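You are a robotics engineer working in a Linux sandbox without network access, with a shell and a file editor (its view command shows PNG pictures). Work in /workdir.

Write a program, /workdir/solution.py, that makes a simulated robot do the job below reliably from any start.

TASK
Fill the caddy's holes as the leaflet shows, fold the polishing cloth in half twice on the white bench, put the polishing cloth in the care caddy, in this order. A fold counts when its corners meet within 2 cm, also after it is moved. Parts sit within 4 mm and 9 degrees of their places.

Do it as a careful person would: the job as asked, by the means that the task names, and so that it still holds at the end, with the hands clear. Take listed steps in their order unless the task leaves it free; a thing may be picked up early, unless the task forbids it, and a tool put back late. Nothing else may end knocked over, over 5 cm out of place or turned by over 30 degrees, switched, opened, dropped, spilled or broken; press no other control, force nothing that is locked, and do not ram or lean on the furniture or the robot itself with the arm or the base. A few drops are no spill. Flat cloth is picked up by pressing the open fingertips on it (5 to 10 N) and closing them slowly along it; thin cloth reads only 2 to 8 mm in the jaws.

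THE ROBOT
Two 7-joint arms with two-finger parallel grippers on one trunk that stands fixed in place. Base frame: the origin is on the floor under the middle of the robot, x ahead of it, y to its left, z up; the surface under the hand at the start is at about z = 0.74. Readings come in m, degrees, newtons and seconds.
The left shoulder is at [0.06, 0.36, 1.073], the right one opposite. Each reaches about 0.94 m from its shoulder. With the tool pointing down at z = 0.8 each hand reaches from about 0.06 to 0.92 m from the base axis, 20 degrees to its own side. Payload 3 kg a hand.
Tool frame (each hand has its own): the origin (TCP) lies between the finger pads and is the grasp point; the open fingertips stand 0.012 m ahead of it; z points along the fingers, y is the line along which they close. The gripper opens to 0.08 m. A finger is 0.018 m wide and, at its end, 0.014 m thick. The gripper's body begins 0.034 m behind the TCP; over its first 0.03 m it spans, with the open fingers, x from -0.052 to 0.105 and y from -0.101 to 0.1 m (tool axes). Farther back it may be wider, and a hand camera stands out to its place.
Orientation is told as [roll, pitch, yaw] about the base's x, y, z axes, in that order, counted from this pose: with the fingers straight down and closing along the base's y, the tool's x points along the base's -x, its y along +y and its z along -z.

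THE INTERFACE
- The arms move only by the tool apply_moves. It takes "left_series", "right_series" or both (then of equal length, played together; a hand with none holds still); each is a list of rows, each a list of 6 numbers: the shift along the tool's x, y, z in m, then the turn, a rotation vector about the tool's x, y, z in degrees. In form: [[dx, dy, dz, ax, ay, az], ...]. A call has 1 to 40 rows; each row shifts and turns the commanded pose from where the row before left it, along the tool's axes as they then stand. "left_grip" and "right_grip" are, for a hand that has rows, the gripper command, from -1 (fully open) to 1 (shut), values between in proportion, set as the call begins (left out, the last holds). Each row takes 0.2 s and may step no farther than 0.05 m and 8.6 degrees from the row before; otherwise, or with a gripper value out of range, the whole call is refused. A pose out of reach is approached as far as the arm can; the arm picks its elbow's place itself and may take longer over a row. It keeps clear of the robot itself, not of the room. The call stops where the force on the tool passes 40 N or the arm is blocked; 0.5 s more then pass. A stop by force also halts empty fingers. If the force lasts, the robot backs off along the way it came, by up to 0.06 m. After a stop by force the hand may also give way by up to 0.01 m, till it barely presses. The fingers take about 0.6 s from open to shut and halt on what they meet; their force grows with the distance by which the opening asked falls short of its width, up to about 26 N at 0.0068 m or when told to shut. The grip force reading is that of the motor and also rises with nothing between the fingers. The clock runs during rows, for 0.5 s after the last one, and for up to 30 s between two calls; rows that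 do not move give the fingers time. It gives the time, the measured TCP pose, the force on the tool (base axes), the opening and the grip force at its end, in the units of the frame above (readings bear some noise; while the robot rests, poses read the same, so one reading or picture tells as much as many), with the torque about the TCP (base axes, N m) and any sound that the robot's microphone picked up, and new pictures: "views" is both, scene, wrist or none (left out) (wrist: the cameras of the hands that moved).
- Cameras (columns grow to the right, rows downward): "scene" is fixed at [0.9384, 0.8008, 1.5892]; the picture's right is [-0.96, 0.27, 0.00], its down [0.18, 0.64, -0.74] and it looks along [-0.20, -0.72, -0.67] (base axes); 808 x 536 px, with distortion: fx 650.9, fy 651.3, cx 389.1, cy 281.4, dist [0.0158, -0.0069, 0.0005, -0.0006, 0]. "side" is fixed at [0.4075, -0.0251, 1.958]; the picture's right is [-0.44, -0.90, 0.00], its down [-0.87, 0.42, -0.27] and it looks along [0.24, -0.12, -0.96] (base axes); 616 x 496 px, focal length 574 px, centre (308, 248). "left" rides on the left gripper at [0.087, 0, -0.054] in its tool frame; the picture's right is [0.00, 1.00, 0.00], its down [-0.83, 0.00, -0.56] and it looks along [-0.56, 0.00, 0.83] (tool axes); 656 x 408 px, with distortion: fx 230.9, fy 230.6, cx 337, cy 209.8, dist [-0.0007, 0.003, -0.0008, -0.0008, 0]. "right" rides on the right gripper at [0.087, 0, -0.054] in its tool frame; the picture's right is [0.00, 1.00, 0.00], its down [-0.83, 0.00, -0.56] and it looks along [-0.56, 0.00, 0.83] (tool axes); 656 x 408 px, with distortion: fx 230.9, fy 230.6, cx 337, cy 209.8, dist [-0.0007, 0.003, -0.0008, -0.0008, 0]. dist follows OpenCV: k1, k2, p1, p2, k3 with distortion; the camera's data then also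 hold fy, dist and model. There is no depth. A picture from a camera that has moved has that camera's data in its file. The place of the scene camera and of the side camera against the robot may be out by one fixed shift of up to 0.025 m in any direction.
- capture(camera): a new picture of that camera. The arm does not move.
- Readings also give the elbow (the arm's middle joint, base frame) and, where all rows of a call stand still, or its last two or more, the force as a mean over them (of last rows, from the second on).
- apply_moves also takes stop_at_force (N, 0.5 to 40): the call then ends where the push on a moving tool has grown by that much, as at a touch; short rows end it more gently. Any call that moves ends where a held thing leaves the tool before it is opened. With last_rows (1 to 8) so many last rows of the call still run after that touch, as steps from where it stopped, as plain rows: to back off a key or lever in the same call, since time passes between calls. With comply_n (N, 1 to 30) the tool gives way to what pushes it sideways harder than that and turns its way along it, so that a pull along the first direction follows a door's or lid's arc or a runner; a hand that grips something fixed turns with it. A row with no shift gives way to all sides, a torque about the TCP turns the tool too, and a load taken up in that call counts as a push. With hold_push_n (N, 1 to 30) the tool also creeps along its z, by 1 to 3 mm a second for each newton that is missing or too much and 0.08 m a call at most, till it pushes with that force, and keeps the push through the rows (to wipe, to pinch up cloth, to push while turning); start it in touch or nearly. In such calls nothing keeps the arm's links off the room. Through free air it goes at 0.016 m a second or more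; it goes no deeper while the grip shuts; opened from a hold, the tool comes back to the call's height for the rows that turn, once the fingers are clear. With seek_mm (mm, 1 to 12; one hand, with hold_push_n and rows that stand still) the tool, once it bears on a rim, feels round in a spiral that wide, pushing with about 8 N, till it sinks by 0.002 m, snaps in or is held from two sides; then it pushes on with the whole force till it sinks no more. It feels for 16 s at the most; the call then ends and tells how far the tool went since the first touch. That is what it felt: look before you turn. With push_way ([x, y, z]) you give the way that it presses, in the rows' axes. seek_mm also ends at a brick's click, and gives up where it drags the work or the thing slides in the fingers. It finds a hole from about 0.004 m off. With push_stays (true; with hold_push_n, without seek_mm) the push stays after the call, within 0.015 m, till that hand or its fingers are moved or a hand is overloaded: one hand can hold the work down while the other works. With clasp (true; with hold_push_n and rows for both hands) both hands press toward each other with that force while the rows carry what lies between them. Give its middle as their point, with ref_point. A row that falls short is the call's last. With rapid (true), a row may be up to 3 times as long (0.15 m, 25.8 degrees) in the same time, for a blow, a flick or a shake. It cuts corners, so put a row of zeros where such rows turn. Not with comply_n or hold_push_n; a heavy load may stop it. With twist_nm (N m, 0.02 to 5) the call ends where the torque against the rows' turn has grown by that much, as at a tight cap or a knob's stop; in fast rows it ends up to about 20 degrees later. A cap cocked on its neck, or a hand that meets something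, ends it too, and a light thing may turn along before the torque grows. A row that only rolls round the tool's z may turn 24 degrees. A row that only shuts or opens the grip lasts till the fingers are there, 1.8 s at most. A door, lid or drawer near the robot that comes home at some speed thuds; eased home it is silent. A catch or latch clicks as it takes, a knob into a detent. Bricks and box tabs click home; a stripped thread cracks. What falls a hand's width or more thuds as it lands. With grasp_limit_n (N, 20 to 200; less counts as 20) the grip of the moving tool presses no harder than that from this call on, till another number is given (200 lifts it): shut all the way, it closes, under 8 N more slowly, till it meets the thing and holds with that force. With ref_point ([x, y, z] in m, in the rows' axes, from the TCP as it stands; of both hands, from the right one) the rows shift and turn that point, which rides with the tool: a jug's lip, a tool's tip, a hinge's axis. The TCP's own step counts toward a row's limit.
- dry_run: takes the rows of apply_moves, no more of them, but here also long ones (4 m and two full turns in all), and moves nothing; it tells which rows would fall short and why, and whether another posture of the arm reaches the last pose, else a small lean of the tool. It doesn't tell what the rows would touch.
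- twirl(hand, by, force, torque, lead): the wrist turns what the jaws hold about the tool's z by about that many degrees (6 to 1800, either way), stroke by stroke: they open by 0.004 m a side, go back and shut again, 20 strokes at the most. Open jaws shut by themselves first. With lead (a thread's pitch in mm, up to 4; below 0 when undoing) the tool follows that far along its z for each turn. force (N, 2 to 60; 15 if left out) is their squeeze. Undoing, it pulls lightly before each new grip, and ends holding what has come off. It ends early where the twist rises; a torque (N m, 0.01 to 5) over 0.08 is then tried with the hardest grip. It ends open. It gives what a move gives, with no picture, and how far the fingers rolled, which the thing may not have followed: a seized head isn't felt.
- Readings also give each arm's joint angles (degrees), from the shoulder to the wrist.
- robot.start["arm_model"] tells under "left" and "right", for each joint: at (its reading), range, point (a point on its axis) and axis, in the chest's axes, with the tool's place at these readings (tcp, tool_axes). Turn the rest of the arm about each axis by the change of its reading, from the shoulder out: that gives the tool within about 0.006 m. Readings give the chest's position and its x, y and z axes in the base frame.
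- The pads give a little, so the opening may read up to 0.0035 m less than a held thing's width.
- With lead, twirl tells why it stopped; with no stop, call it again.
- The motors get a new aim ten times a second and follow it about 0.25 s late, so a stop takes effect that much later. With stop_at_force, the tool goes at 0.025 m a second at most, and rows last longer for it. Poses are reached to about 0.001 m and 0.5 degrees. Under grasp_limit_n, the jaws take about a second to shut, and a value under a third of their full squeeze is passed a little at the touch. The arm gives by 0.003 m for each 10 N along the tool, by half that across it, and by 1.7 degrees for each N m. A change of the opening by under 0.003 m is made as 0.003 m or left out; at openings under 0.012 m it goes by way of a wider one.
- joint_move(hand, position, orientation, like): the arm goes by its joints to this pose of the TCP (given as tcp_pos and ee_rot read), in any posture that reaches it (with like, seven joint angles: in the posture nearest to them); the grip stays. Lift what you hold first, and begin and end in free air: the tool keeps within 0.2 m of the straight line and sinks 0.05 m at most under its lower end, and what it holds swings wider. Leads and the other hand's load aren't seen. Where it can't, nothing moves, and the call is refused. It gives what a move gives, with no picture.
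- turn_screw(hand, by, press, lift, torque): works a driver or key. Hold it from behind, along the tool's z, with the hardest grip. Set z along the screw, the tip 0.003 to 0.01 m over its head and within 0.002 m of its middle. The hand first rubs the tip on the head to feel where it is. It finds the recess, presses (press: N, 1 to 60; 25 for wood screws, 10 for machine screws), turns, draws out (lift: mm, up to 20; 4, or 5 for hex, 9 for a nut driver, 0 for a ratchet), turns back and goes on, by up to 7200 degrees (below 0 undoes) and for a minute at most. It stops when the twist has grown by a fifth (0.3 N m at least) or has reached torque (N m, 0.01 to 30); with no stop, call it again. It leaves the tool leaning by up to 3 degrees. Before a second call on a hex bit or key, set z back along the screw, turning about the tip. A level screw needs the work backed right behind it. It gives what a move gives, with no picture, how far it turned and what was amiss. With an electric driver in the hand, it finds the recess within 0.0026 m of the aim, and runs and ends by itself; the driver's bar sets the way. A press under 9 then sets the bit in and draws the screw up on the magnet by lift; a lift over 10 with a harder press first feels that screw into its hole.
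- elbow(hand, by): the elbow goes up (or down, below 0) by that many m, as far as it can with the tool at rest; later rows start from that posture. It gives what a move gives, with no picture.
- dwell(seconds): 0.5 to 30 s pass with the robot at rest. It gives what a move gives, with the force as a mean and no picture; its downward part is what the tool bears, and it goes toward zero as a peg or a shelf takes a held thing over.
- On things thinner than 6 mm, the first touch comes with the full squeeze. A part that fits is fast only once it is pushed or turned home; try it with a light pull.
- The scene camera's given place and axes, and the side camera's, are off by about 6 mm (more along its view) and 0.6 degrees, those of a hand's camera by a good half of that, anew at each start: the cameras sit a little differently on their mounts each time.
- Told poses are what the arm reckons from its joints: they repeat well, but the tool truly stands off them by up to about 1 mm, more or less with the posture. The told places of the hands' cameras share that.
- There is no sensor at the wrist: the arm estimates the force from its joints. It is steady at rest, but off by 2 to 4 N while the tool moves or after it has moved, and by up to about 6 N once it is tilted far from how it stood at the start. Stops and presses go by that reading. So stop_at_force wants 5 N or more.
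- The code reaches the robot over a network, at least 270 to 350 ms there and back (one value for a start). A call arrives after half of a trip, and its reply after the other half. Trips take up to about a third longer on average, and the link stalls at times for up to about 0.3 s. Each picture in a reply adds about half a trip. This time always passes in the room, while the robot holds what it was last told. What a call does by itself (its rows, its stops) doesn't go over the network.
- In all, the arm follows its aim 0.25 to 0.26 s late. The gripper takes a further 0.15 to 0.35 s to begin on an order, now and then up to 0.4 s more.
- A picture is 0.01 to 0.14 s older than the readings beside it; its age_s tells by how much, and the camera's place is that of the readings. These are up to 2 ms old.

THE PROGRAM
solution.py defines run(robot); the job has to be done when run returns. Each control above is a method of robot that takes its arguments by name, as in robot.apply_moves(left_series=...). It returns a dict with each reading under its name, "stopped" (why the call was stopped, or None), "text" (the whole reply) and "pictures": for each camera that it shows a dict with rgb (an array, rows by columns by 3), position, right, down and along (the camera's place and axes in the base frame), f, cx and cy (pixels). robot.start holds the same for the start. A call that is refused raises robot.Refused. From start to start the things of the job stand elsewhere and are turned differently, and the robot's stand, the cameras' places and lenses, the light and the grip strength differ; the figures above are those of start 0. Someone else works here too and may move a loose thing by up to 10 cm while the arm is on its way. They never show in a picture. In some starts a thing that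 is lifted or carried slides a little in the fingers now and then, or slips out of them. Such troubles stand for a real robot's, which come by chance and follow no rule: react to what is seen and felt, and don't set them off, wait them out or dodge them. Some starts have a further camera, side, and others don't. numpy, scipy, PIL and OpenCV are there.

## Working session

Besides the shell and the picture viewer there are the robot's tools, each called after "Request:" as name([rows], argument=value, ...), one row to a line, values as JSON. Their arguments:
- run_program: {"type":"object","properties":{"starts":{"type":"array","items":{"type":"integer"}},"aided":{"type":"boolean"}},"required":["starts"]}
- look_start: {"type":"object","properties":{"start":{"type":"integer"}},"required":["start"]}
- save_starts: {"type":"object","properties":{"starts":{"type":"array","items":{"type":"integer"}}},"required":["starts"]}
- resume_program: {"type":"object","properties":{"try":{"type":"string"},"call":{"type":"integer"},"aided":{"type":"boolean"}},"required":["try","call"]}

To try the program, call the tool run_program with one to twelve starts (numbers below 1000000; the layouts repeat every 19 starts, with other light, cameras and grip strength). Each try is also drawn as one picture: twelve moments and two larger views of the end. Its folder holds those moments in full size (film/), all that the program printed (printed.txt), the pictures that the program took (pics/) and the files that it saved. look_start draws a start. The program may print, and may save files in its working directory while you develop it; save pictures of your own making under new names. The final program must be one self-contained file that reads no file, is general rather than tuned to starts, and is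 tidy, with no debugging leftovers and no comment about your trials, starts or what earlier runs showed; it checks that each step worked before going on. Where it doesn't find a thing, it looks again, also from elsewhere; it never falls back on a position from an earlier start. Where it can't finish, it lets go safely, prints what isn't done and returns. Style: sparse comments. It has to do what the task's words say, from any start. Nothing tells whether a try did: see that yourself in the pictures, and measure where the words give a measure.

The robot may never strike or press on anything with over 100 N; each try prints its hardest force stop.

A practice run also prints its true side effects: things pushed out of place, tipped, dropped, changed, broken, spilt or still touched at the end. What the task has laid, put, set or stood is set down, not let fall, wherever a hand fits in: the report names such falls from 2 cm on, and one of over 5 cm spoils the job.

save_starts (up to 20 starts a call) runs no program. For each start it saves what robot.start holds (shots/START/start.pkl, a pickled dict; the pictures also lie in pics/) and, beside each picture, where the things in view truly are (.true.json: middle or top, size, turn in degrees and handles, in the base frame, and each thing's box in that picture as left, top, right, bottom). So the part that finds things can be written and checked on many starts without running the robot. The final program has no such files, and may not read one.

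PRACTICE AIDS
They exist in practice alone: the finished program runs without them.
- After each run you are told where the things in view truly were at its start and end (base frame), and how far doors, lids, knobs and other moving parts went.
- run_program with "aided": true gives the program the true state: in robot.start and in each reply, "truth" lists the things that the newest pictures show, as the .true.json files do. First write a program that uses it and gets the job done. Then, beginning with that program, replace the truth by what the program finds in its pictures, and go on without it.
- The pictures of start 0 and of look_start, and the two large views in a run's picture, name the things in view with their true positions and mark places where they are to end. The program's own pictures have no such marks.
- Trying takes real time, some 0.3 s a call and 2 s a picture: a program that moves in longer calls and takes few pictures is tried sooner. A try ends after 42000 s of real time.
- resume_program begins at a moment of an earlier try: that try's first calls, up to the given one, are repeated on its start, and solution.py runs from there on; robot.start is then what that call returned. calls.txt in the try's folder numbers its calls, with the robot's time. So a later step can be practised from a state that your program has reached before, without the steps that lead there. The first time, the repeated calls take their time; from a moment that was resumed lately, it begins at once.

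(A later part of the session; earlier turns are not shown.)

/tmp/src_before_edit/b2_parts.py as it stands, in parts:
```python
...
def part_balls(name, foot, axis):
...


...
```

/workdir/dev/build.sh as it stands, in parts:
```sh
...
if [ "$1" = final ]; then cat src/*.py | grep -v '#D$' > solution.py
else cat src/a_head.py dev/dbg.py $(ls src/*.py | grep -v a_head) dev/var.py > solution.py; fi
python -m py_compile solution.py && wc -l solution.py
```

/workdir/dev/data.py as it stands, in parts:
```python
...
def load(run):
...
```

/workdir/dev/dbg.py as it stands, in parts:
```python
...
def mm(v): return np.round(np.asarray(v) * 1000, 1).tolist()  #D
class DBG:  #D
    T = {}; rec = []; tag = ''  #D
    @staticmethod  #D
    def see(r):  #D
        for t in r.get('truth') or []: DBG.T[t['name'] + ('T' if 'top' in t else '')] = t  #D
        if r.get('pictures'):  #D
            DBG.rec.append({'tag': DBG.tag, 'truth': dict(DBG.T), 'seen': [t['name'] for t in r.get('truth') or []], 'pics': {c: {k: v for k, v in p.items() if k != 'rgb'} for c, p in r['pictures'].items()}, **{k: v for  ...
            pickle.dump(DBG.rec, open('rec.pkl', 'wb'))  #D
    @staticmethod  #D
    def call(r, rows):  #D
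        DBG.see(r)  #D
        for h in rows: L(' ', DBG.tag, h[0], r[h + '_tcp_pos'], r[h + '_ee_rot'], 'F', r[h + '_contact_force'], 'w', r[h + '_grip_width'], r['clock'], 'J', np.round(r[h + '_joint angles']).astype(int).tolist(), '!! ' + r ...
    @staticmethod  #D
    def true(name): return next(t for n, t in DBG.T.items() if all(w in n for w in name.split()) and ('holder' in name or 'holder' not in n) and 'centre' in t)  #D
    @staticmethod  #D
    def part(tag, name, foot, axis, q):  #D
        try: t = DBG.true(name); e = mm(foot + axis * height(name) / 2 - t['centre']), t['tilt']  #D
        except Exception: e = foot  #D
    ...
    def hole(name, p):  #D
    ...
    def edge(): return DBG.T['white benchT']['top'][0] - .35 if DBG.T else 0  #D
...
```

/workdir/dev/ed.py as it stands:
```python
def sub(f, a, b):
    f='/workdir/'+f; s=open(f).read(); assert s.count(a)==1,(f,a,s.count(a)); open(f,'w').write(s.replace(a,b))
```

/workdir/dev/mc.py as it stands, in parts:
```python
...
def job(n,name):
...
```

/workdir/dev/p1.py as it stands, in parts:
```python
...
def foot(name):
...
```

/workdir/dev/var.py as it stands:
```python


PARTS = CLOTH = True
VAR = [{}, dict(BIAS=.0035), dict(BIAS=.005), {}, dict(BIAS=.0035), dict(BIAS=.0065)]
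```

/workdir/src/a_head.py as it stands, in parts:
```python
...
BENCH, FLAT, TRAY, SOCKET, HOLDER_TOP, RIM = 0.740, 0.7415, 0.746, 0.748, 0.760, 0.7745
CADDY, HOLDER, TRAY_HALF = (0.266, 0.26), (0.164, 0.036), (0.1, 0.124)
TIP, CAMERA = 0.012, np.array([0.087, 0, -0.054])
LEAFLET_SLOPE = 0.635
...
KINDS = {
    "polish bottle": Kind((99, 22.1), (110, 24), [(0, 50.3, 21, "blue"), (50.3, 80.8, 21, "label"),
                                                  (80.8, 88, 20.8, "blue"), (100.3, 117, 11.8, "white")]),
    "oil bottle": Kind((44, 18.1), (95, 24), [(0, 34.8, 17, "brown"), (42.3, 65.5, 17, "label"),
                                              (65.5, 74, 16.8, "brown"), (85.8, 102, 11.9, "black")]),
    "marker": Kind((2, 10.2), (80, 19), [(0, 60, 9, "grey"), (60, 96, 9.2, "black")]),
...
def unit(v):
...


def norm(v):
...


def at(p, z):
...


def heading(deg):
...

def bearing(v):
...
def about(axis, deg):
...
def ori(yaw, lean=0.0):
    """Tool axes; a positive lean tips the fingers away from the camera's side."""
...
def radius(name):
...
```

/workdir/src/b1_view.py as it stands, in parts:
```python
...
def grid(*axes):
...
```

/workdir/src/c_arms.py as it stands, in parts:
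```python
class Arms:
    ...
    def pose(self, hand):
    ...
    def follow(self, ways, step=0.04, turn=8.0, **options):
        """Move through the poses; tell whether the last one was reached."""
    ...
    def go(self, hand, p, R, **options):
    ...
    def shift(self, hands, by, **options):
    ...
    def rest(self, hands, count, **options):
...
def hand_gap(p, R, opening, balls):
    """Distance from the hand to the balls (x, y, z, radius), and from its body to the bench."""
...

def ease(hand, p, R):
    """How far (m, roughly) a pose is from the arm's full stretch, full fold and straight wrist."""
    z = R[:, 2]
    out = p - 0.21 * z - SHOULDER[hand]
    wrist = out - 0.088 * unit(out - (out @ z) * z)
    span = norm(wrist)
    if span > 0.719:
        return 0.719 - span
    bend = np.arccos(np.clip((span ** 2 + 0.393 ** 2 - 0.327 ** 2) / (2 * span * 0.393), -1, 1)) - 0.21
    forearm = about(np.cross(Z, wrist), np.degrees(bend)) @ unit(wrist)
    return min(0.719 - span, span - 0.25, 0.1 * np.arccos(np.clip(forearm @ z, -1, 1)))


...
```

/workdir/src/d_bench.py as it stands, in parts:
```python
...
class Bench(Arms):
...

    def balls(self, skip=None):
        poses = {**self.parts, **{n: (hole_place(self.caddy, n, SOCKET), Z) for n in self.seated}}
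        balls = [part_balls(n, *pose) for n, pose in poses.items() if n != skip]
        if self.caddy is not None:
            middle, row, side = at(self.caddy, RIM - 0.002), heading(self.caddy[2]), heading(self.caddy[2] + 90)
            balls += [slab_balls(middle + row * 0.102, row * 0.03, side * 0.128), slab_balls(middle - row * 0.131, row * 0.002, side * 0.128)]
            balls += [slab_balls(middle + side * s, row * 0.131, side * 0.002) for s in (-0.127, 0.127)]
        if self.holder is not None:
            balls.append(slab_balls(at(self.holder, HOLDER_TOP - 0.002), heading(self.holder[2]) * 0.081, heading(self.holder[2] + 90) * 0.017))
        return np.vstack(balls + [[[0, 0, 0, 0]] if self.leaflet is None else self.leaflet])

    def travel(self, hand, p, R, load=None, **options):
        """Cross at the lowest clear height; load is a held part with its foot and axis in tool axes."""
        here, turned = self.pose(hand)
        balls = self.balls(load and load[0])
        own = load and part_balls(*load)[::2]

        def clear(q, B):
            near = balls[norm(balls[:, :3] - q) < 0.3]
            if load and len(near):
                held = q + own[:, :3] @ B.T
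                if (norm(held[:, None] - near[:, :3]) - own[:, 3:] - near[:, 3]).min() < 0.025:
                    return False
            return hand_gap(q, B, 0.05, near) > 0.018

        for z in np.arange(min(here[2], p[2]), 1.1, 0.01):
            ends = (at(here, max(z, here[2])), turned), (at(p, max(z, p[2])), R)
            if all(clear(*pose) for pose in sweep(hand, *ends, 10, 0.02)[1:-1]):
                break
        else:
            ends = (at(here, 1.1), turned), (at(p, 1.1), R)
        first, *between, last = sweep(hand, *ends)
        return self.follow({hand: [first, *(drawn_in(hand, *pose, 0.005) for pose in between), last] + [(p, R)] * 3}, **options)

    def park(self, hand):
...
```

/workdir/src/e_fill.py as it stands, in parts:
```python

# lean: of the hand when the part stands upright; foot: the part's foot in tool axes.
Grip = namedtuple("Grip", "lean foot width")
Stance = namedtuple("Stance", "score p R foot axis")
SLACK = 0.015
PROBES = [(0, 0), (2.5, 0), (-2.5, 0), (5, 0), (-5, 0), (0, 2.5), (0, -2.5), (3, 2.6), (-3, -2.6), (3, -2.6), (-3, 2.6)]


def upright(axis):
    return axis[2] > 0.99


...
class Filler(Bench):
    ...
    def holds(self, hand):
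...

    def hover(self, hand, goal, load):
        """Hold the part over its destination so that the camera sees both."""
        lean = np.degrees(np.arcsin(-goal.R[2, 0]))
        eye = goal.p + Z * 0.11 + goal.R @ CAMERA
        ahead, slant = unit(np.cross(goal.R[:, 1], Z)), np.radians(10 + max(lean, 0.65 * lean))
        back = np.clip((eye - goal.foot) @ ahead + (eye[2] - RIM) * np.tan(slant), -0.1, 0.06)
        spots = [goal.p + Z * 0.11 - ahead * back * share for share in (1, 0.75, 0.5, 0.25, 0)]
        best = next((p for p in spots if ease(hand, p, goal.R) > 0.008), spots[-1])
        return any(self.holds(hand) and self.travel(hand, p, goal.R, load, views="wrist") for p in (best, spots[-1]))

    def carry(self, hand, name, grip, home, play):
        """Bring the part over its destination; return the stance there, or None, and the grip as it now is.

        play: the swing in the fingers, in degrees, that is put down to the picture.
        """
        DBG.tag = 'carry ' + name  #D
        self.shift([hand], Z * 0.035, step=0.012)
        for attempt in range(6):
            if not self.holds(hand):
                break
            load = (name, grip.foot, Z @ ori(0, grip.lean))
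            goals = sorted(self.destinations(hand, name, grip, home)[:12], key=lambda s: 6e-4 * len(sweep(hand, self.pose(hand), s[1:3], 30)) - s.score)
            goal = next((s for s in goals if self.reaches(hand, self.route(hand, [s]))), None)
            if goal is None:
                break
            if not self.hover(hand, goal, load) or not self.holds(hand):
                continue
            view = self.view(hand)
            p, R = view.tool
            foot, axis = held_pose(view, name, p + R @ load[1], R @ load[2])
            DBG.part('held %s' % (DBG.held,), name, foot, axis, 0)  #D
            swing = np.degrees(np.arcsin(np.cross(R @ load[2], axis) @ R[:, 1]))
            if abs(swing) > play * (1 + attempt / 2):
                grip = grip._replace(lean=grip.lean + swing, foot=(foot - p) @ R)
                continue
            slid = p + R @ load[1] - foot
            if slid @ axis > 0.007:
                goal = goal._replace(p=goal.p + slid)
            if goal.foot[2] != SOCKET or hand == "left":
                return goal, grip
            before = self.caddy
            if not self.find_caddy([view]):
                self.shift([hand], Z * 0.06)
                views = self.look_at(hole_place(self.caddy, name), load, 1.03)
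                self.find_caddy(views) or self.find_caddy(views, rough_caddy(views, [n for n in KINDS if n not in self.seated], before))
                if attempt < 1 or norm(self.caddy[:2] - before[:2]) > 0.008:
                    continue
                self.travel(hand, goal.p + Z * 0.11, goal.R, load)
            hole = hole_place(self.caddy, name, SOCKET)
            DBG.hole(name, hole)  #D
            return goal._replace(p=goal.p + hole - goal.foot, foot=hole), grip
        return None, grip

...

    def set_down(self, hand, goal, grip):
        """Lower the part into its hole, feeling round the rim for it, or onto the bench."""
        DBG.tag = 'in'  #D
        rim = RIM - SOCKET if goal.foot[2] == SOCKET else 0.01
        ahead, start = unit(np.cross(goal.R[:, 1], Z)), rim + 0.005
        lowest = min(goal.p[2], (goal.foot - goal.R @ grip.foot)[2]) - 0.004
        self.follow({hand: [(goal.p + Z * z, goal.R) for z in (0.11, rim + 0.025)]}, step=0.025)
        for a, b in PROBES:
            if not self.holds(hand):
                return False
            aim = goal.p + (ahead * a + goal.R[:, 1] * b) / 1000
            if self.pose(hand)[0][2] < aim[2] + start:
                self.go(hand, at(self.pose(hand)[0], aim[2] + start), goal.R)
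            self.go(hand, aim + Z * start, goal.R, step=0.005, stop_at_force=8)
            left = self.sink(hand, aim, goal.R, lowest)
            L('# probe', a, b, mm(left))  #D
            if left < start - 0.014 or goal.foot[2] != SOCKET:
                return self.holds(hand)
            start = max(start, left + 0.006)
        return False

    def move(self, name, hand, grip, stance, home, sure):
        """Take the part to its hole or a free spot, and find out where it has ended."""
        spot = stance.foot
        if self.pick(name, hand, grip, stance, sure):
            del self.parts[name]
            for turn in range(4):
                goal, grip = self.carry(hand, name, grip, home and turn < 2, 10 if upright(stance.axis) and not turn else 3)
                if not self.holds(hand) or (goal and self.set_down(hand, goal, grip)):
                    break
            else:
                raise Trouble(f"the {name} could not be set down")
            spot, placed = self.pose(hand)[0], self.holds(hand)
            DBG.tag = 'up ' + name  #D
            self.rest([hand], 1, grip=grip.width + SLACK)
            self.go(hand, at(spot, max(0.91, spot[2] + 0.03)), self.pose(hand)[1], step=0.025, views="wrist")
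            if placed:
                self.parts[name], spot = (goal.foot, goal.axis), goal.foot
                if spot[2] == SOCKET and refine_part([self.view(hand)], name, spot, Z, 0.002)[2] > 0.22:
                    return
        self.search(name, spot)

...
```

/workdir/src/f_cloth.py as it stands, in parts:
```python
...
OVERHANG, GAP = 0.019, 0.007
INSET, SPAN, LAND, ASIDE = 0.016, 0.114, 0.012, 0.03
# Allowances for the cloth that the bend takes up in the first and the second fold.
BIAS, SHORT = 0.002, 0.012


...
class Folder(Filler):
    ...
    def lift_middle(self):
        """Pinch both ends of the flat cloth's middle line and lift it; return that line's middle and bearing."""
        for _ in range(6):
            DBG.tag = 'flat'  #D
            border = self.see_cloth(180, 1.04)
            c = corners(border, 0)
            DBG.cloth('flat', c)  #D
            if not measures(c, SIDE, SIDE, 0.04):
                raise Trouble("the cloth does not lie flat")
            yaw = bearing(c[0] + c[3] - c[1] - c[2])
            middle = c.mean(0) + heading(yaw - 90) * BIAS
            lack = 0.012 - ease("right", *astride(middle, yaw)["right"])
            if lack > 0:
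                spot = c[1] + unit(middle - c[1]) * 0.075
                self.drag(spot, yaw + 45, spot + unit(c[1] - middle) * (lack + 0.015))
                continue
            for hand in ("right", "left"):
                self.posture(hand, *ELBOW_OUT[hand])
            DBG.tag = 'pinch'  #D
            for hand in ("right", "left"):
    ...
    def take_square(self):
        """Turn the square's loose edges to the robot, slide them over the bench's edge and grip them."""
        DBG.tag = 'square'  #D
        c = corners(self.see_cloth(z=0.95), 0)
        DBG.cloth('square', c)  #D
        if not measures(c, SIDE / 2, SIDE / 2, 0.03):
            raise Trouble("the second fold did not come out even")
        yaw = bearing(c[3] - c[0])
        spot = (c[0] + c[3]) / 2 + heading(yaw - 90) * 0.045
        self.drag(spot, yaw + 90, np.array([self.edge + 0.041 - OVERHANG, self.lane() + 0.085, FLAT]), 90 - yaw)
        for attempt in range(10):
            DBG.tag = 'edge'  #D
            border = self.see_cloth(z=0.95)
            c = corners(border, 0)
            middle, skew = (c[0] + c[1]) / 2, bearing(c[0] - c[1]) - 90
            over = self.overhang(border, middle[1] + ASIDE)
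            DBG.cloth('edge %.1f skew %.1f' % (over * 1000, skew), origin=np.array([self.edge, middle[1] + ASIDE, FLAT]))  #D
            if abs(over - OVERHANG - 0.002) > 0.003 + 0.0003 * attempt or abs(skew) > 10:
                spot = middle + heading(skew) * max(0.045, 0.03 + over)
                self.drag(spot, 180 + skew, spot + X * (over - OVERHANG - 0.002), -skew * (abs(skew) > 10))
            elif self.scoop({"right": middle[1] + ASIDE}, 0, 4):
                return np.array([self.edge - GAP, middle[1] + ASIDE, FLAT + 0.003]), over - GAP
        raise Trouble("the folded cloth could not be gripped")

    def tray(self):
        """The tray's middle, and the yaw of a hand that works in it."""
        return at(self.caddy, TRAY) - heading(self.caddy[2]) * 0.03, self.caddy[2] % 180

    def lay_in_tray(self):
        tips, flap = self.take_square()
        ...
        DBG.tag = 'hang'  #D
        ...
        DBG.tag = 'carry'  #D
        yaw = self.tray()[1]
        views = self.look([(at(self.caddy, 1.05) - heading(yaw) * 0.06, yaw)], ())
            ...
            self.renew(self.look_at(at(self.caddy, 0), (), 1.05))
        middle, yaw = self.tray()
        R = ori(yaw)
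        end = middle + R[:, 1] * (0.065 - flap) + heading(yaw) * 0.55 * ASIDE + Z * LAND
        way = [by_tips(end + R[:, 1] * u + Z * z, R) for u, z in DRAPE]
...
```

View /workdir/v/s27.png

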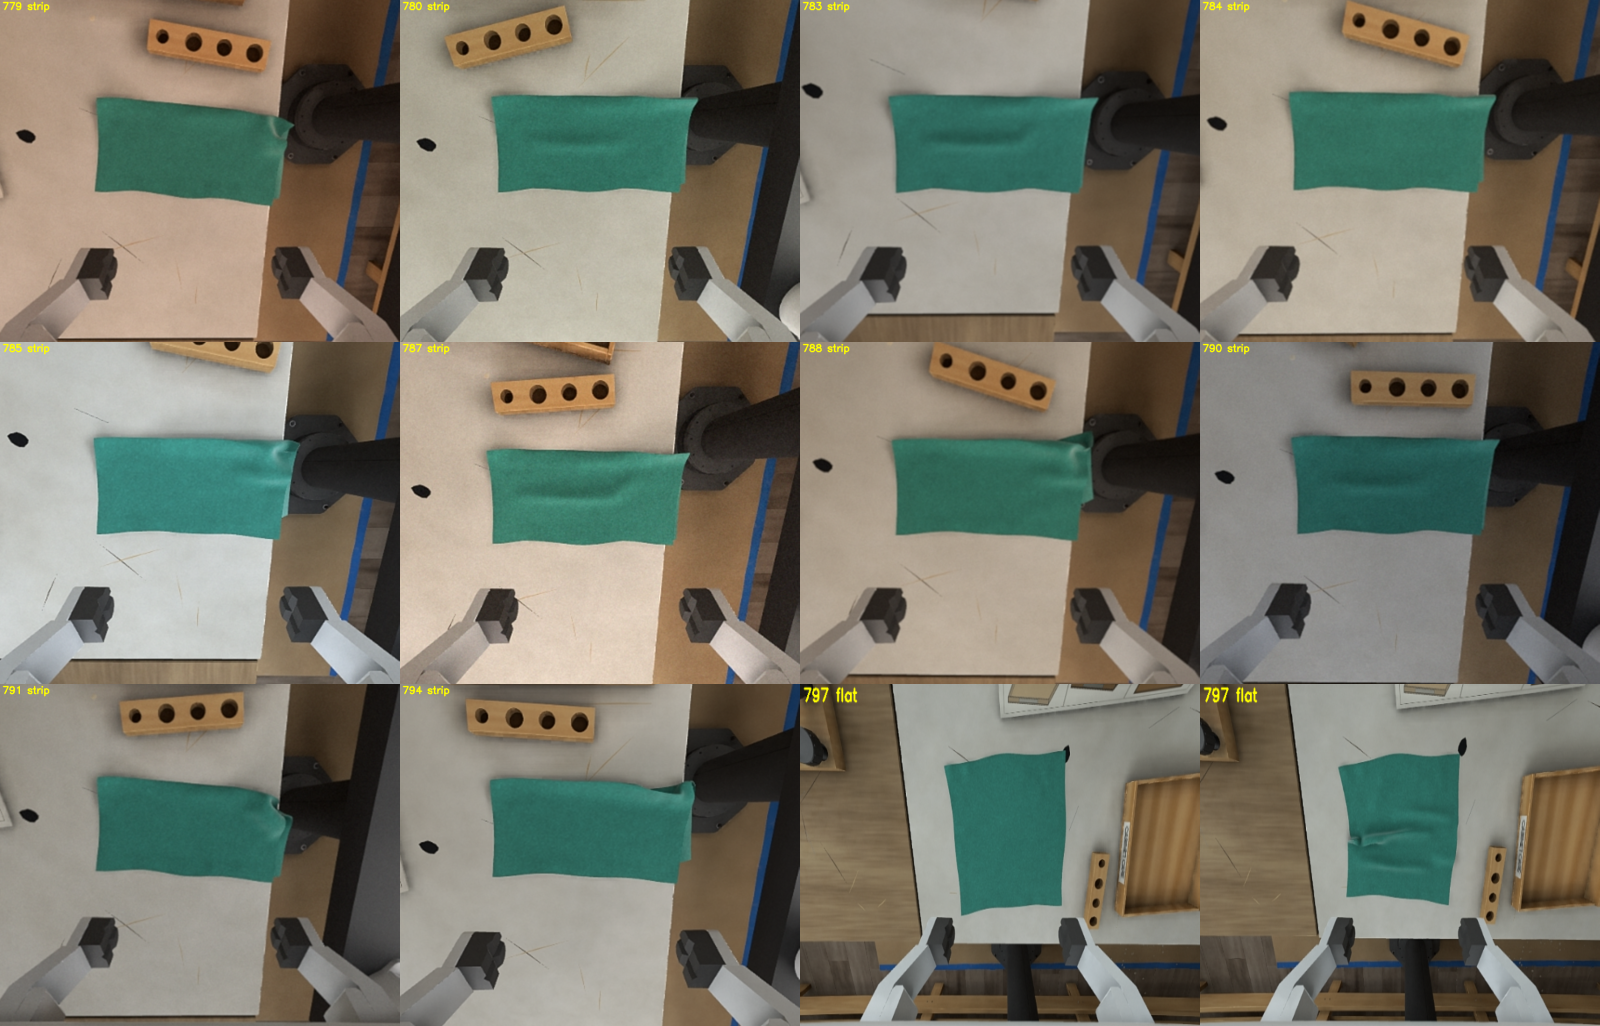

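```bash
cd /workdir; sed -n '14,26p' runs/027_start786/log.txt | cut -c1-260; for s in 785 794; do echo == $s; grep -E "^# (plan|probe|held \(|hole|seated|locate|hover|no reach)|left the|passed its|^!!" runs/027_start$s/log.txt | tail -n +7 | sed 's/np.float64//g; s/ F \[[^]]*\]//; s/(right hand).*the held/the held/; s/; the commanded.*//' | cut -c1-150 | awk '/^# (held \(0.0, \(0.0|hover|hole)/{next} /^# probe/{printf "%s,%s:%s ",$3,$4,$5; next} {print}'; done
```

```text
# locate yellow crayon ([0.0, 0.7, 0.0], 0) 1.0 0.71
  ready r [0.5753, -0.33, 1.06] [0.1, 0.1, -0.1] F [0.0, 0.4, 0.4] w 0.0802 48.5 J [-18, -5, 21, 126, 2, 59, 2]  
  ready r [0.5753, -0.3298, 1.0599] [0.1, 0.1, -0.1] F [0.0, -0.3, 0.0] w 0.0802 50.2 J [-6, -5, 10, 126, 1, 59, 3]  
# plan polish bottle right 24 113.0 0.049 0.049 [ 0.5473 -0.459   0.748 ]
  hover polish bottle r [0.8783, -0.2538, 0.9132] [-0.1, -24.3, 12.3] F [0.2, -0.6, 0.1] w 0.0388 55.3 J [0, 51, 9, 74, -8, 32, -2]  
# hover polish bottle ([1.5, 0.5, 0.5], 0) 1.0 0.65
  down polish bottle r [0.8802, -0.2546, 0.8535] [0.1, -23.9, 12.7] F [-1.1, -0.1, 0.0] w 0.0388 58.8 J [1, 57, 9, 71, -8, 29, -2]  
  down polish bottle r [0.8801, -0.2545, 0.8534] [0.2, -23.9, 12.7] F [-1.3, 0.0, -0.3] w 0.0228 60.2 J [1, 57, 9, 71, -8, 29, -2]  
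  carry polish bottle r [0.8801, -0.2546, 0.8883] [0.1, -23.8, 12.7] F [0.3, -0.6, -2.4] w 0.0228 61.6 J [0, 54, 9, 72, -8, 31, -2]  
  carry polish bottle r [0.5127, -0.4804, 0.9713] [0.1, -23.9, 33.3] F [1.1, -0.4, -0.2] w 0.0 65.9 J [-49, -10, 32, 148, 47, 33, -88] !! stopped in row 16 (right hand): the held thing left the tool; the commanded pose is now the measured one 
  up polish bottle r [0.5129, -0.4803, 0.9712] [0.1, -23.9, 33.3] F [1.1, -0.5, -0.3] w 0.0391 67.5 J [-49, -10, 32, 148, 47, 33, -88]  ['heard: thud']
  up polish bottle r [0.5129, -0.4806, 1.0008] [0.1, -23.9, 33.3] F [-1.4, 0.4, -0.9] w 0.0391 68.7 J [-49, -14, 30, 147, 44, 38, -85]  
  search polish bottle r [0.4803, -0.4426, 0.9808] [-0.1, 5.2, -50.0] F [0.0, -0.7, -0.9] w 0.0802 73.4 J [-72, -21, 59, 144, 26, 55, 19]  
== 785
# plan polish bottle right 0 110.0 0.049 0.049 [ 0.7233 -0.4811  0.748 ]
  carry polish bottle r [0.7273, -0.4027, 0.9516] [0.1, 0.0, -46.3] w 0.0 63.8 J [-2, 28, -2, 98, 1, 54, 42] !! stopped in row 8 the held thing left t
# locate polish bottle ([0.6, 2.3, -5.5], 0) 1.0 0.53
# locate red crayon ([-1.1, 1.3, 0.0], 0) 1.0 0.81
# plan polish bottle right 0 110.0 0.049 0.049 [ 0.724 -0.481  0.748]
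!! short carry polish bottle [([-0.9, -0.2, -5.2], 0)]
# held (2.0, (1.1), 0, 0.75, 0.61) polish bottle ([1.6, 1.0, -2.8], 0) 1.0 0
0,0:27.7 2.5,0:-0.1 # seated 115 polish bottle ([-0.3, 1.8, 0.5], 0) 1.0 0
# plan oil bottle right 12 96.8 0.049 0.049 [ 0.6697 -0.4823  0.748 ]
0,0:0.4 # seated 142 oil bottle ([0.6, 3.1, 0.0], 0) 1.0 0
# plan marker right 12 81.8 0.049 0.048 [ 0.6276 -0.4847  0.748 ]
0,0:-0.2 # seated 170 marker ([-1.4, 1.8, 0.0], 0) 1.0 0
# plan brush right 12 78.8 0.049 0.049 [ 0.5917 -0.4867  0.748 ]
# held (1.0, (0.0), 0, 0.61, 0.56) brush ([0.4, 1.2, 0.0], 0) 1.0 0
0,0:0.8 # seated 198 brush ([0.0, 2.2, 0.1], 0) 1.0 0
# plan red crayon right 32 54.5 0.049 0.041 [ 0.5561 -0.4885  0.748 ]
# held (22.0, (6.9), 0, 0.64, 0.31) red crayon ([-4.2, -1.4, -0.8], 1) 0.99 0
0,0:27.7 2.5,0:27.6 -2.5,0:27.5 5,0:27.6 -5,0:27.7 0,2.5:27.4 0,-2.5:27.5 3,2.6:27.4 -3,-2.6:27.2 3,-2.6:27.2 -3,2.6:27.1 # held (21.0, (3.4), 0, 0.59, 0.3) red crayon ([-1.8, -0.5, -0.1], 0) 1.0 0
0,0:27.4 2.5,0:27.3 -2.5,0:27.3 5,0:27.4 -5,0:27.4 0,2.5:27.1 0,-2.5:-0.6 # seated 305 red crayon ([-0.2, 2.1, 0.0], 0) 1.0 0
# plan yellow crayon right 0 51.0 0.049 0.044 [ 0.5189 -0.4896  0.748 ]
0,0:0.1 # seated 340 yellow crayon ([0.7, 0.9, 0.0], 0) 1.0 0
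!! crash Traceback (most recent call last):
== 794
# plan polish bottle right 0 110.0 0.049 0.049 [ 0.6465 -0.1005  0.748 ]
  down polish bottle r [0.7271, -0.1217, 0.8502] [0.1, -0.3, 54.8] w 0.0231 53.4 J [15, 43, 6, 88, -5, 49, -33] !! stopped in row 1 (right hand): the 
0,0:0.4 # seated 69 polish bottle ([-0.1, 0.2, 0.5], 0) 1.0 0
# plan oil bottle right 12 96.8 0.049 0.049 [ 0.6462 -0.1548  0.748 ]
# held (-1.0, (0.0), 0, 0.53, 0.51) oil bottle ([0.3, -0.3, 0.2], 0) 1.0 0
0,0:-0.3 # seated 95 oil bottle ([-0.8, 0.6, 0.0], 0) 1.0 0
# plan marker right 12 81.8 0.049 0.048 [ 0.6453 -0.1974  0.748 ]
# held (-1.0, (0.0), 0, 0.72, 0.71) marker ([0.3, -0.5, 1.3], 0) 1.0 0
0,0:-0.3 # seated 123 marker ([1.0, 0.7, 0.0], 0) 1.0 0
# plan brush right -12 78.8 0.049 0.049 [ 0.6442 -0.2333  0.748 ]
0,0:-0.4 # seated 153 brush ([-0.1, -0.4, 0.1], 0) 1.0 0
# plan red crayon right -36 54.6 0.049 0.044 [ 0.6444 -0.2694  0.748 ]
0,0:0.6 # seated 184 red crayon ([1.4, -0.1, 0.0], 0) 1.0 0
# plan yellow crayon right 0 51.0 0.049 0.044 [ 0.6439 -0.3081  0.748 ]
  carry yellow crayon r [0.5927, -0.0342, 0.9357] [0.0, 0.1, 63.1] w 0.0 202.6 J [34, 22, -2, 110, 1, 49, -32] !! stopped in row 6 the held thing left
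# locate yellow crayon ([-0.1, 0.1, 0.1], 90) 0.0 0.73
# locate yellow crayon ([-0.1, -0.0, 0.5], 90) 0.0 0.78
# plan yellow crayon right -78 51.2 0.049 0.043 [ 0.6437 -0.3083  0.748 ]
# held (1.0, (0.0), 0, 0.4, 0.38) yellow crayon ([0.4, -1.7, -0.7], 3) 1.0 0
# held (1.0, (0.0), 0, 0.4, 0.39) yellow crayon ([0.4, -2.0, -0.5], 3) 1.0 0
0,0:27.9 2.5,0:27.6 -2.5,0:27.9 5,0:0.8 # seated 330 yellow crayon ([-0.8, -0.5, 0.0], 0) 1.0 0
!! crash Traceback (most recent call last):
```

View /workdir/runs/027_start786/film.png

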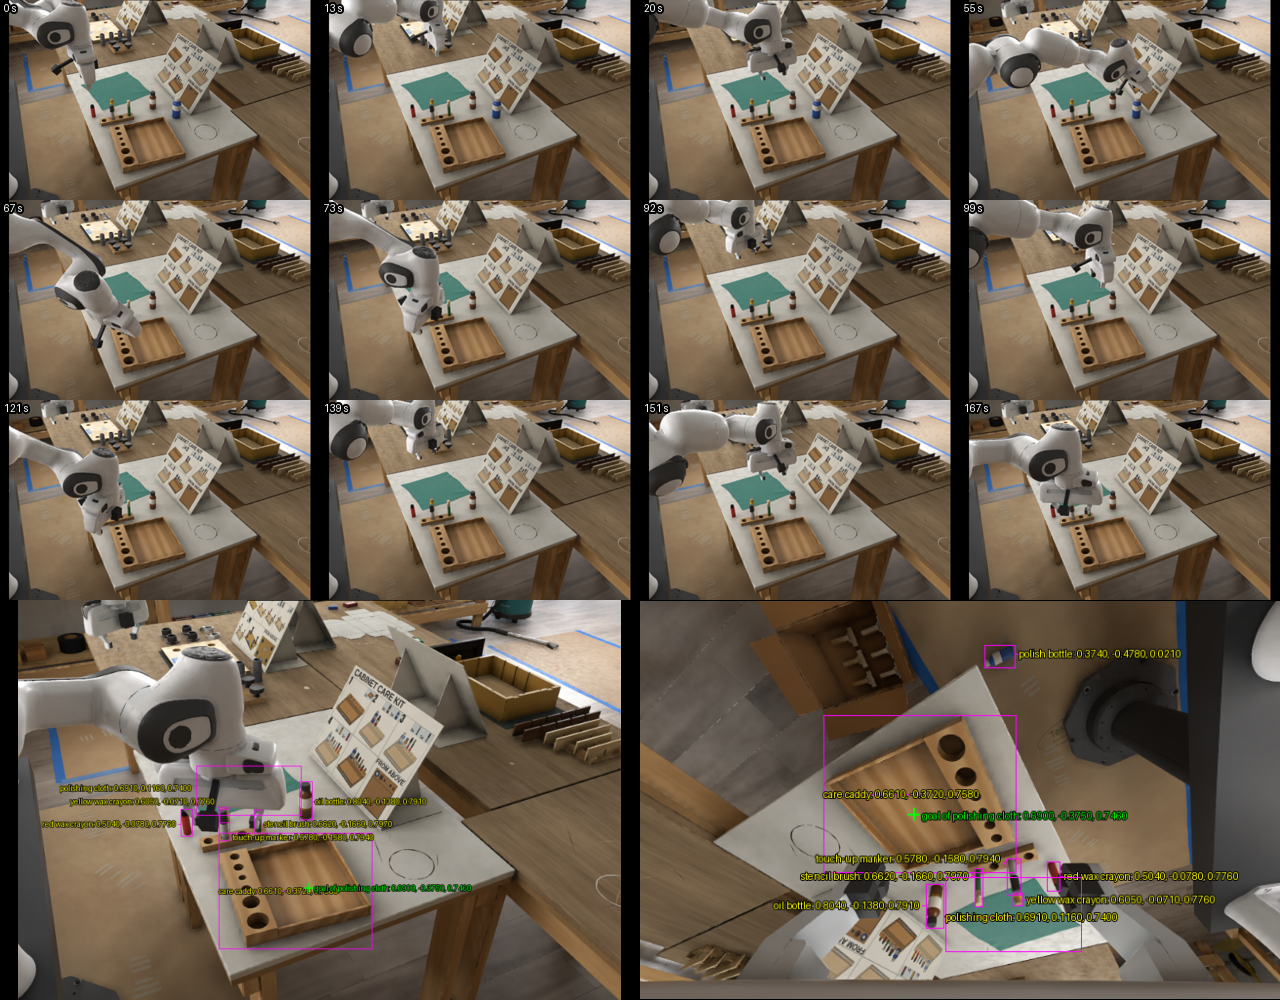

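```bash
cd /workdir; cat > dev/pin2.py <<'EOF'
import sys,glob,re,pickle,numpy as np
rows={'l':[],'r':[]}
for run in sys.argv[1:]:
  for d in sorted(glob.glob(f'/workdir/runs/{run}_start*')):
    try: r=pickle.load(open(d+'/rec.pkl','rb'))
    except Exception: continue
    L=open(d+'/log.txt').read().split('\n')
    k=[i for i,l in enumerate(L) if re.match(r'# held \[\S+, \S+\]$',l)]; F=[x for x in r if x['tag']=='pinch']
    S=[l for l in L if l.startswith('## strip')]
    if not k or not F or not S: continue
    C=np.array(F[0]['truth']['polishing cloth']['own_corners']); w=eval(L[k[0]][7:])
    n,f=(np.array(eval(x)) for x in re.findall(r'(\[\[.*?\]\])',S[0])[:2])
    for j,(h,a,b) in enumerate((('l',0,3),('r',1,2))):
        p=np.array(eval(re.findall(r'\[[^\]]*\]',[l for l in L[:k[0]] if l.startswith('  pinch '+h)][-3])[0]))
        u=C[b]-C[a]; u/=np.linalg.norm(u); m=(C[a]+C[b])/2; o=(p-m)@u; ins=abs(np.cross(u,p-m)[2])
        rows[h].append((round(o*1000,1),round(ins*1000),d[-3:],w[j],((f[1]-f[0]) if h=='l' else (n[1]-n[0]))[:2].tolist()))
for h in rows: print(h,' '.join(f'{o}/{i}:{e[0]},{e[1]}' for o,i,s,w,e in sorted(rows[h])))
EOF
python dev/pin2.py 023 024 026 027
```

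```text
l -4.3/21:-18,-1 -3.0/22:-24,12 -2.7/20:-15,-8 -2.6/21:-17,9 -2.6/24:-12,-40 -2.0/22:-25,11 -1.7/21:-5,-15 -1.7/21:-27,-35 -1.2/22:-11,-21 -1.1/22:-7,-9 0.2/21:-10,-9 0.3/20:-15,-2 0.4/22:-12,-7 0.6/20:-5,-12 1.0/21:-6,-12 1.2/22:-9,-9 1.2/22:-7,-9 1.5/21:-39,-15 1.8/20:-10,-9 1.9/19:-17,-3 1.9/22:-15,-3 2.2/21:-11,-7 2.3/20:-15,-5 2.4/21:-14,-5 2.4/21:-10,-10 2.4/22:-10,-7 2.5/22:-9,-7 2.6/20:-15,0 2.6/21:-14,-6 2.8/20:-10,-9 2.9/20:-16,-4 2.9/20:-16,-4 2.9/22:-10,-10 3.1/22:-5,-14 3.2/21:-11,-7 3.7/20:-12,-8 3.7/21:-10,-9 3.7/21:-11,-9 4.1/20:-14,-5 4.6/22:-25,-5 5.3/20:-33,-3 5.3/22:-13,-7 5.5/21:-27,-5 5.9/20:-15,-7 6.1/21:-16,-9
r -5.2/20:-18,-2 -4.4/20:-25,-18 -4.3/20:-24,-18 -4.1/20:-17,-6 -3.4/20:-4,-8 -3.4/20:-6,-8 -3.4/21:-12,-7 -3.2/20:-4,-9 -2.9/17:-4,-4 -2.3/21:-12,-18 -2.2/20:-8,-16 -2.2/20:-6,-6 -1.4/20:-6,-7 -1.2/21:-4,-3 -1.1/19:-5,-7 -0.7/20:-26,-30 -0.5/20:-12,-18 -0.3/19:-5,-5 0.1/20:-4,-5 0.4/20:-12,-20 0.5/18:-5,-7 0.6/20:-5,-9 0.6/21:-6,-8 0.8/21:-14,-20 1.1/19:-5,-7 1.2/20:-13,-21 1.2/20:-4,-7 1.3/21:-13,-19 1.8/20:-6,-8 2.1/20:-7,-11 2.3/19:-5,-10 2.5/20:-13,-20 2.7/21:-13,-23 2.9/20:-13,-20 3.0/19:-6,-8 3.2/21:-6,-7 3.4/20:-25,-68 3.7/19:-6,-7 3.7/20:-10,-18 3.9/21:4,-13 4.1/20:-10,-14 4.6/19:-17,-37 4.7/21:-23,-38 6.2/19:-13,-10 6.6/20:-14,-11
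```

```bash
cd /workdir; PYTHONPATH=dev python - <<'EOF'
from ed import sub
f='src/c_arms.py'
sub(f,'''def ease(hand, p, R):''','''def clear(p, R, load, balls):
    """Whether the hand, and a held part even if it has slid down, keep away from the balls."""
    near = balls[norm(balls[:, :3] - p) < 0.3]
    if not load:
        return hand_gap(p, R, 0.05, near) > 0.018
    own = part_balls(load[0], p + R @ load[1], R @ load[2])[::2]
    own = np.vstack([own, own - [0, 0, 0.025 - radius(load[0]), 0]])
    gap = (norm(own[:, None, :3] - near[:, :3]) - own[:, 3:] - near[:, 3]).min(initial=1)
    return min(gap, hand_gap(p, R, 2 * radius(load[0]), near)) > 0.01


def in_sight(p, R, points, balls):
    """Whether the hand's camera looks down on the points with no ball in between."""
    eye = p + R @ CAMERA
    rays = points - eye
    if (unit(rays) @ R @ GAZE).min() < 0.79 or unit(rays)[:, 2].mean() > -0.55:
        return False
    along = np.clip((balls[:, :3] - eye) @ rays.T / (rays ** 2).sum(1), 0, 1)
    return (norm(eye + along[..., None] * rays - balls[:, None, :3]) > balls[:, 3:]).all()


def ease(hand, p, R):''')
sub('src/a_head.py','TIP, CAMERA = 0.012, np.array([0.087, 0, -0.054])','TIP, CAMERA, GAZE = 0.012, np.array([0.087, 0, -0.054]), np.array([-0.56, 0, 0.83])')
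f='src/d_bench.py'
s=open('/workdir/'+f).read(); i=s.index('        own = load and part_balls'); j=s.index('        for z in np.arange(min(here[2]')
open('/workdir/'+f,'w').write(s[:i]+s[j:])
sub(f,'if all(clear(*pose) for','if all(clear(*pose, load, balls) for')
sub(f,'''last] + [(p, R)] * 3}, **options)''','''last] + [(p, R)] * 3},
                           step=0.025 if load else 0.04, **options)''')
sub(f,'''    def balls(self, skip=None):''','''    def tray(self):
        return at(self.caddy, TRAY) - heading(self.caddy[2]) * 0.03

    def balls(self, skip=None):''')
f='src/e_fill.py'
s=open('/workdir/'+f).read(); i=s.index('    def hover('); j=s.index('    def carry(')
open('/workdir/'+f,'w').write(s[:i]+'''    def hover(self, hand, goal, load):
        """Hold the part low beside its hole, on the tray's side if may be, so that the camera sees both."""
        name, R = load[0], goal.R
        spots = [goal.p + Z * CARRY]
        if goal.foot[2] == SOCKET and hand == "right":
            rim = at(goal.foot, RIM) + heading(np.arange(0, 360, 30)) * (KINDS[name].hole[1] / 1000 + 0.004)
            balls, span = self.balls(name), np.arange(-0.075, 0.08, 0.015)
            shifts = grid(span, span, [CARRY, 0.08, 0.1, 0.12]).reshape(-1, 3)
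            costs = shifts[:, 2] + 0.4 * norm((goal.foot + shifts - self.tray())[:, :2]) + 0.3 * norm(shifts[:, :2])
            for p in goal.p + shifts[costs.argsort()]:
                fingers = [[*(p + R[:, 1] * side), 0.018] for side in (-0.018, 0.018)]
                hiding = np.vstack([balls[balls[:, 2] > RIM], part_balls(name, p + R @ load[1], R @ load[2]), fingers])
                if in_sight(p, R, rim, hiding) and ease(hand, p, R) > 0.008 and clear(p, R, load, balls):
                    spots.insert(0, p)
                    break
            L('# spot', mm(spots[0] - goal.p), len(spots))  #D
        DBG.drop(self, hand, name, spots[0], R, load)  #D
        return any(self.holds(hand) and self.travel(hand, p, R, load, views="wrist") for p in spots)

'''+s[j:])
sub(f,'SLACK = 0.015\n','SLACK, CARRY = 0.015, 0.06\n')
sub(f,'''            slid = p + R @ load[1] - foot
            if slid @ axis > 0.007:
                goal = goal._replace(p=goal.p + slid)
''','''            slid = (p + R @ load[1] - foot) @ axis
            if slid > 0.007:
                goal = goal._replace(p=goal.p + goal.axis * slid)
''')
sub(f,'''                self.travel(hand, goal.p + Z * 0.11, goal.R, load)
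''','')
sub(f,'''    def set_down(self, hand, goal, grip):''','''    def set_down(self, hand, name, goal, grip):''')
sub(f,'self.set_down(hand, goal, grip)','self.set_down(hand, name, goal, grip)')
sub(f,'''        self.follow({hand: [(goal.p + Z * z, goal.R) for z in (0.11, rim + 0.025)]}, step=0.025)
''','''        self.travel(hand, goal.p + Z * (rim + 0.025), goal.R, grip.load(name))
''')
sub(f,'load = (name, grip.foot, Z @ ori(0, grip.lean))','load = grip.load(name)')
sub(f,'''# lean: of the hand when the part stands upright; foot: the part's foot in tool axes.
Grip = namedtuple("Grip", "lean foot width")
Stance''','''Stance''')
sub(f,'''def upright(axis):''','''class Grip(namedtuple("Grip", "lean foot width")):
    """lean: of the hand when the part stands upright; foot: the part's foot in tool axes."""

    def load(self, name):
        return name, self.foot, Z @ ori(0, self.lean)


def upright(axis):''')
f='src/f_cloth.py'
sub(f,'''# Allowances for the cloth that the bend takes up in the first and the second fold.
BIAS, SHORT = 0.002, 0.012
''','''# The weave's middle line lies this far ahead of the middles of the cloth's wavy left and right edge.
WEAVE = (0.0033, -0.0007)
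SHORT = 0.012
''')
sub(f,'''            yaw = bearing(c[0] + c[3] - c[1] - c[2])
            middle = c.mean(0) + heading(yaw - 90) * BIAS
''','''            left, right = ((c[i] + c[3 - i]) / 2 + unit(c[3 - i] - c[i]) * WEAVE[i] for i in (0, 1))
            middle, yaw = (left + right) / 2, bearing(left - right)
''')
sub(f,'''        for attempt in range(10):
            DBG.tag = 'edge'  #D''','''        misses = 0
        for attempt in range(12):
            DBG.tag = 'edge'  #D''')
sub(f,'''            if abs(over - OVERHANG - 0.002) > 0.003 + 0.0003 * attempt or abs(skew) > 10:''','''            excess = over - OVERHANG - 0.002 * min(misses + 1, 3)
            if abs(excess) > 0.003 + 0.0003 * attempt or abs(skew) > 10:''')
sub(f,'spot + X * (over - OVERHANG - 0.002),','spot + X * excess,')
sub(f,'''middle[1] + ASIDE}, 0, 4):
                return np.array([self.edge - GAP, middle[1] + ASIDE, FLAT + 0.003]), over - GAP
''','''middle[1] + ASIDE}, 0, 4 if misses < 3 else 3):
                return np.array([self.edge - GAP, middle[1] + ASIDE, FLAT + 0.003]), over - GAP
            else:
                misses += 1
''')
sub(f,'''    def tray(self):
        """The tray's middle, and the yaw of a hand that works in it."""
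        return at(self.caddy, TRAY) - heading(self.caddy[2]) * 0.03, self.caddy[2] % 180

''','')
sub(f,'yaw = self.tray()[1]','yaw = self.caddy[2] % 180')
sub(f,'middle, yaw = self.tray()','middle, yaw = self.tray(), self.caddy[2] % 180')
sub(f,'(0.065 - flap)','(0.06 - flap)')
open('/workdir/dev/dbg.py','a').write('''    @staticmethod  #D
    def drop(job, hand, name, p, R, load):  #D
        if name not in DROP: return  #D
        share, tilt = DROP.pop(name); here, B = job.pose(hand); q = at(here + (p - here) * share, p[2])  #D
        job.travel(hand, q, B, load); way = unit(at(p - here, 0))  #D
        if tilt: B = about(B[:, 1], tilt) @ B; job.go(hand, q, B)  #D
        job.go(hand, q + way * 0.06, B, step=0.02, grip=0.06); job.shift([hand], Z * 0.08); job.rest([hand], 1, grip=0.0); L('# DROPPED', name, q)  #D
''')
open('/workdir/dev/var.py','w').write('''

PARTS, CLOTH, DROP = True, False, {}
P, O, M, B, RC, YC = KINDS
VAR = [dict(DROP={P: (.4, 25), RC: (.8, 0)}), dict(DROP={O: (.8, 25), B: (.3, 0)}), dict(DROP={M: (.8, 0), YC: (.3, 20)}),
       dict(DROP={P: (.8, -25), M: (.3, 0)}), dict(DROP={O: (.3, -25), B: (.8, 0)}), {}]
''')
EOF
dev/build.sh; cat dev/mc.py | head -40
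```

```text
1460 solution.py
# lying-part planner on random poses: python dev/mc.py N
import sys,pickle,os,numpy as np,importlib.util,collections
sys.path.insert(0,'/workdir/dev')
from lay import truth
sp=importlib.util.spec_from_file_location('s','/workdir/solution.py'); m=importlib.util.module_from_spec(sp); sp.loader.exec_module(m); m.L=lambda *a:m.__dict__.update(last=a)
class F:
    class Refused(Exception): pass
    def __init__(s,n): s.start=pickle.load(open(f'/workdir/shots/{n%19}/start.pkl','rb'))
    def dry_run(s,**k): return {'text':'every row is in reach'}
def job(n,name):
    T=truth(n%19); j=m.Filler(F(n)); f=lambda k:next(t for q,t in T.items() if all(w in q for w in k.split()) and 'centre' in t and ('holder' in k)==('holder' in q))
    j.edge=T['white benchT']['top'][0]-.35; c=T['care caddy']; j.caddy=np.r_[c['centre'][:2],c['yaw']+90]; h=T['marker holder']; j.holder=np.r_[h['centre'][:2],h['yaw']+90]
    N=list(m.KINDS); j.seated=N[:N.index(name)]; j.parts={k:(np.array(f(k)['centre'])-m.Z*m.height(k)/2,m.Z) for k in N[N.index(name):]}; j.cloth=np.array(T['polishing cloth']['centre']); return j
if __name__=='__main__':
    rng=np.random.default_rng(0); C=collections.Counter()
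    for i in range(int(sys.argv[1])):
        name=list(m.KINDS)[i%6]; n=rng.integers(19); j=job(n,name); B=j.balls(name); p0=j.parts[name][0]
        for _ in range(100):
            u=rng.random()**3; c=p0+(m.at(j.caddy,0)-p0)*u+rng.normal(size=3)*.05; ax=m.heading(rng.uniform(0,360)); loc=(c-m.at(j.caddy,0))@m.about(m.Z,j.caddy[2])
            tray=abs(loc[:2]).max()<.13; foot=m.at(c,(m.TRAY if tray else m.BENCH)+m.radius(name))-ax*m.height(name)/2; own=m.part_balls(name,foot,ax); low=B.copy(); low[(low[:,3]==.002),2]=foot[2]
            if c[0]>j.edge+.02 and (m.norm(own[:,None,:3]-low[:,:3])-own[:,3:]-low[:,3]).min()>0: break
        j.parts[name]=(foot,ax)
        try: assert j.plan(name,True); g=m.last[-1]; r='hole' if g[2]==m.SOCKET else 'stand' if g[2]==m.BENCH else 'relay'
        except AssertionError:
            def ok(b,w=.022): return any(m.stances(h,foot,ax,g,b) for h in m.HANDS for g in m.grips(name,ax))
            flat=B[B[:,3]<=.002]
            r='dest' if ok(B) else 'narrow' if ok(B,.008) else 'parts' if ok(flat,.008) else 'walls' if ok(B[-1:]) else 'reach'
        C[name,'tray' if tray else 'bench',r]+=1
    D=collections.Counter()
    for k,v in C.items(): D[k[1:]]+=v
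    print(sorted(D.items()))
```

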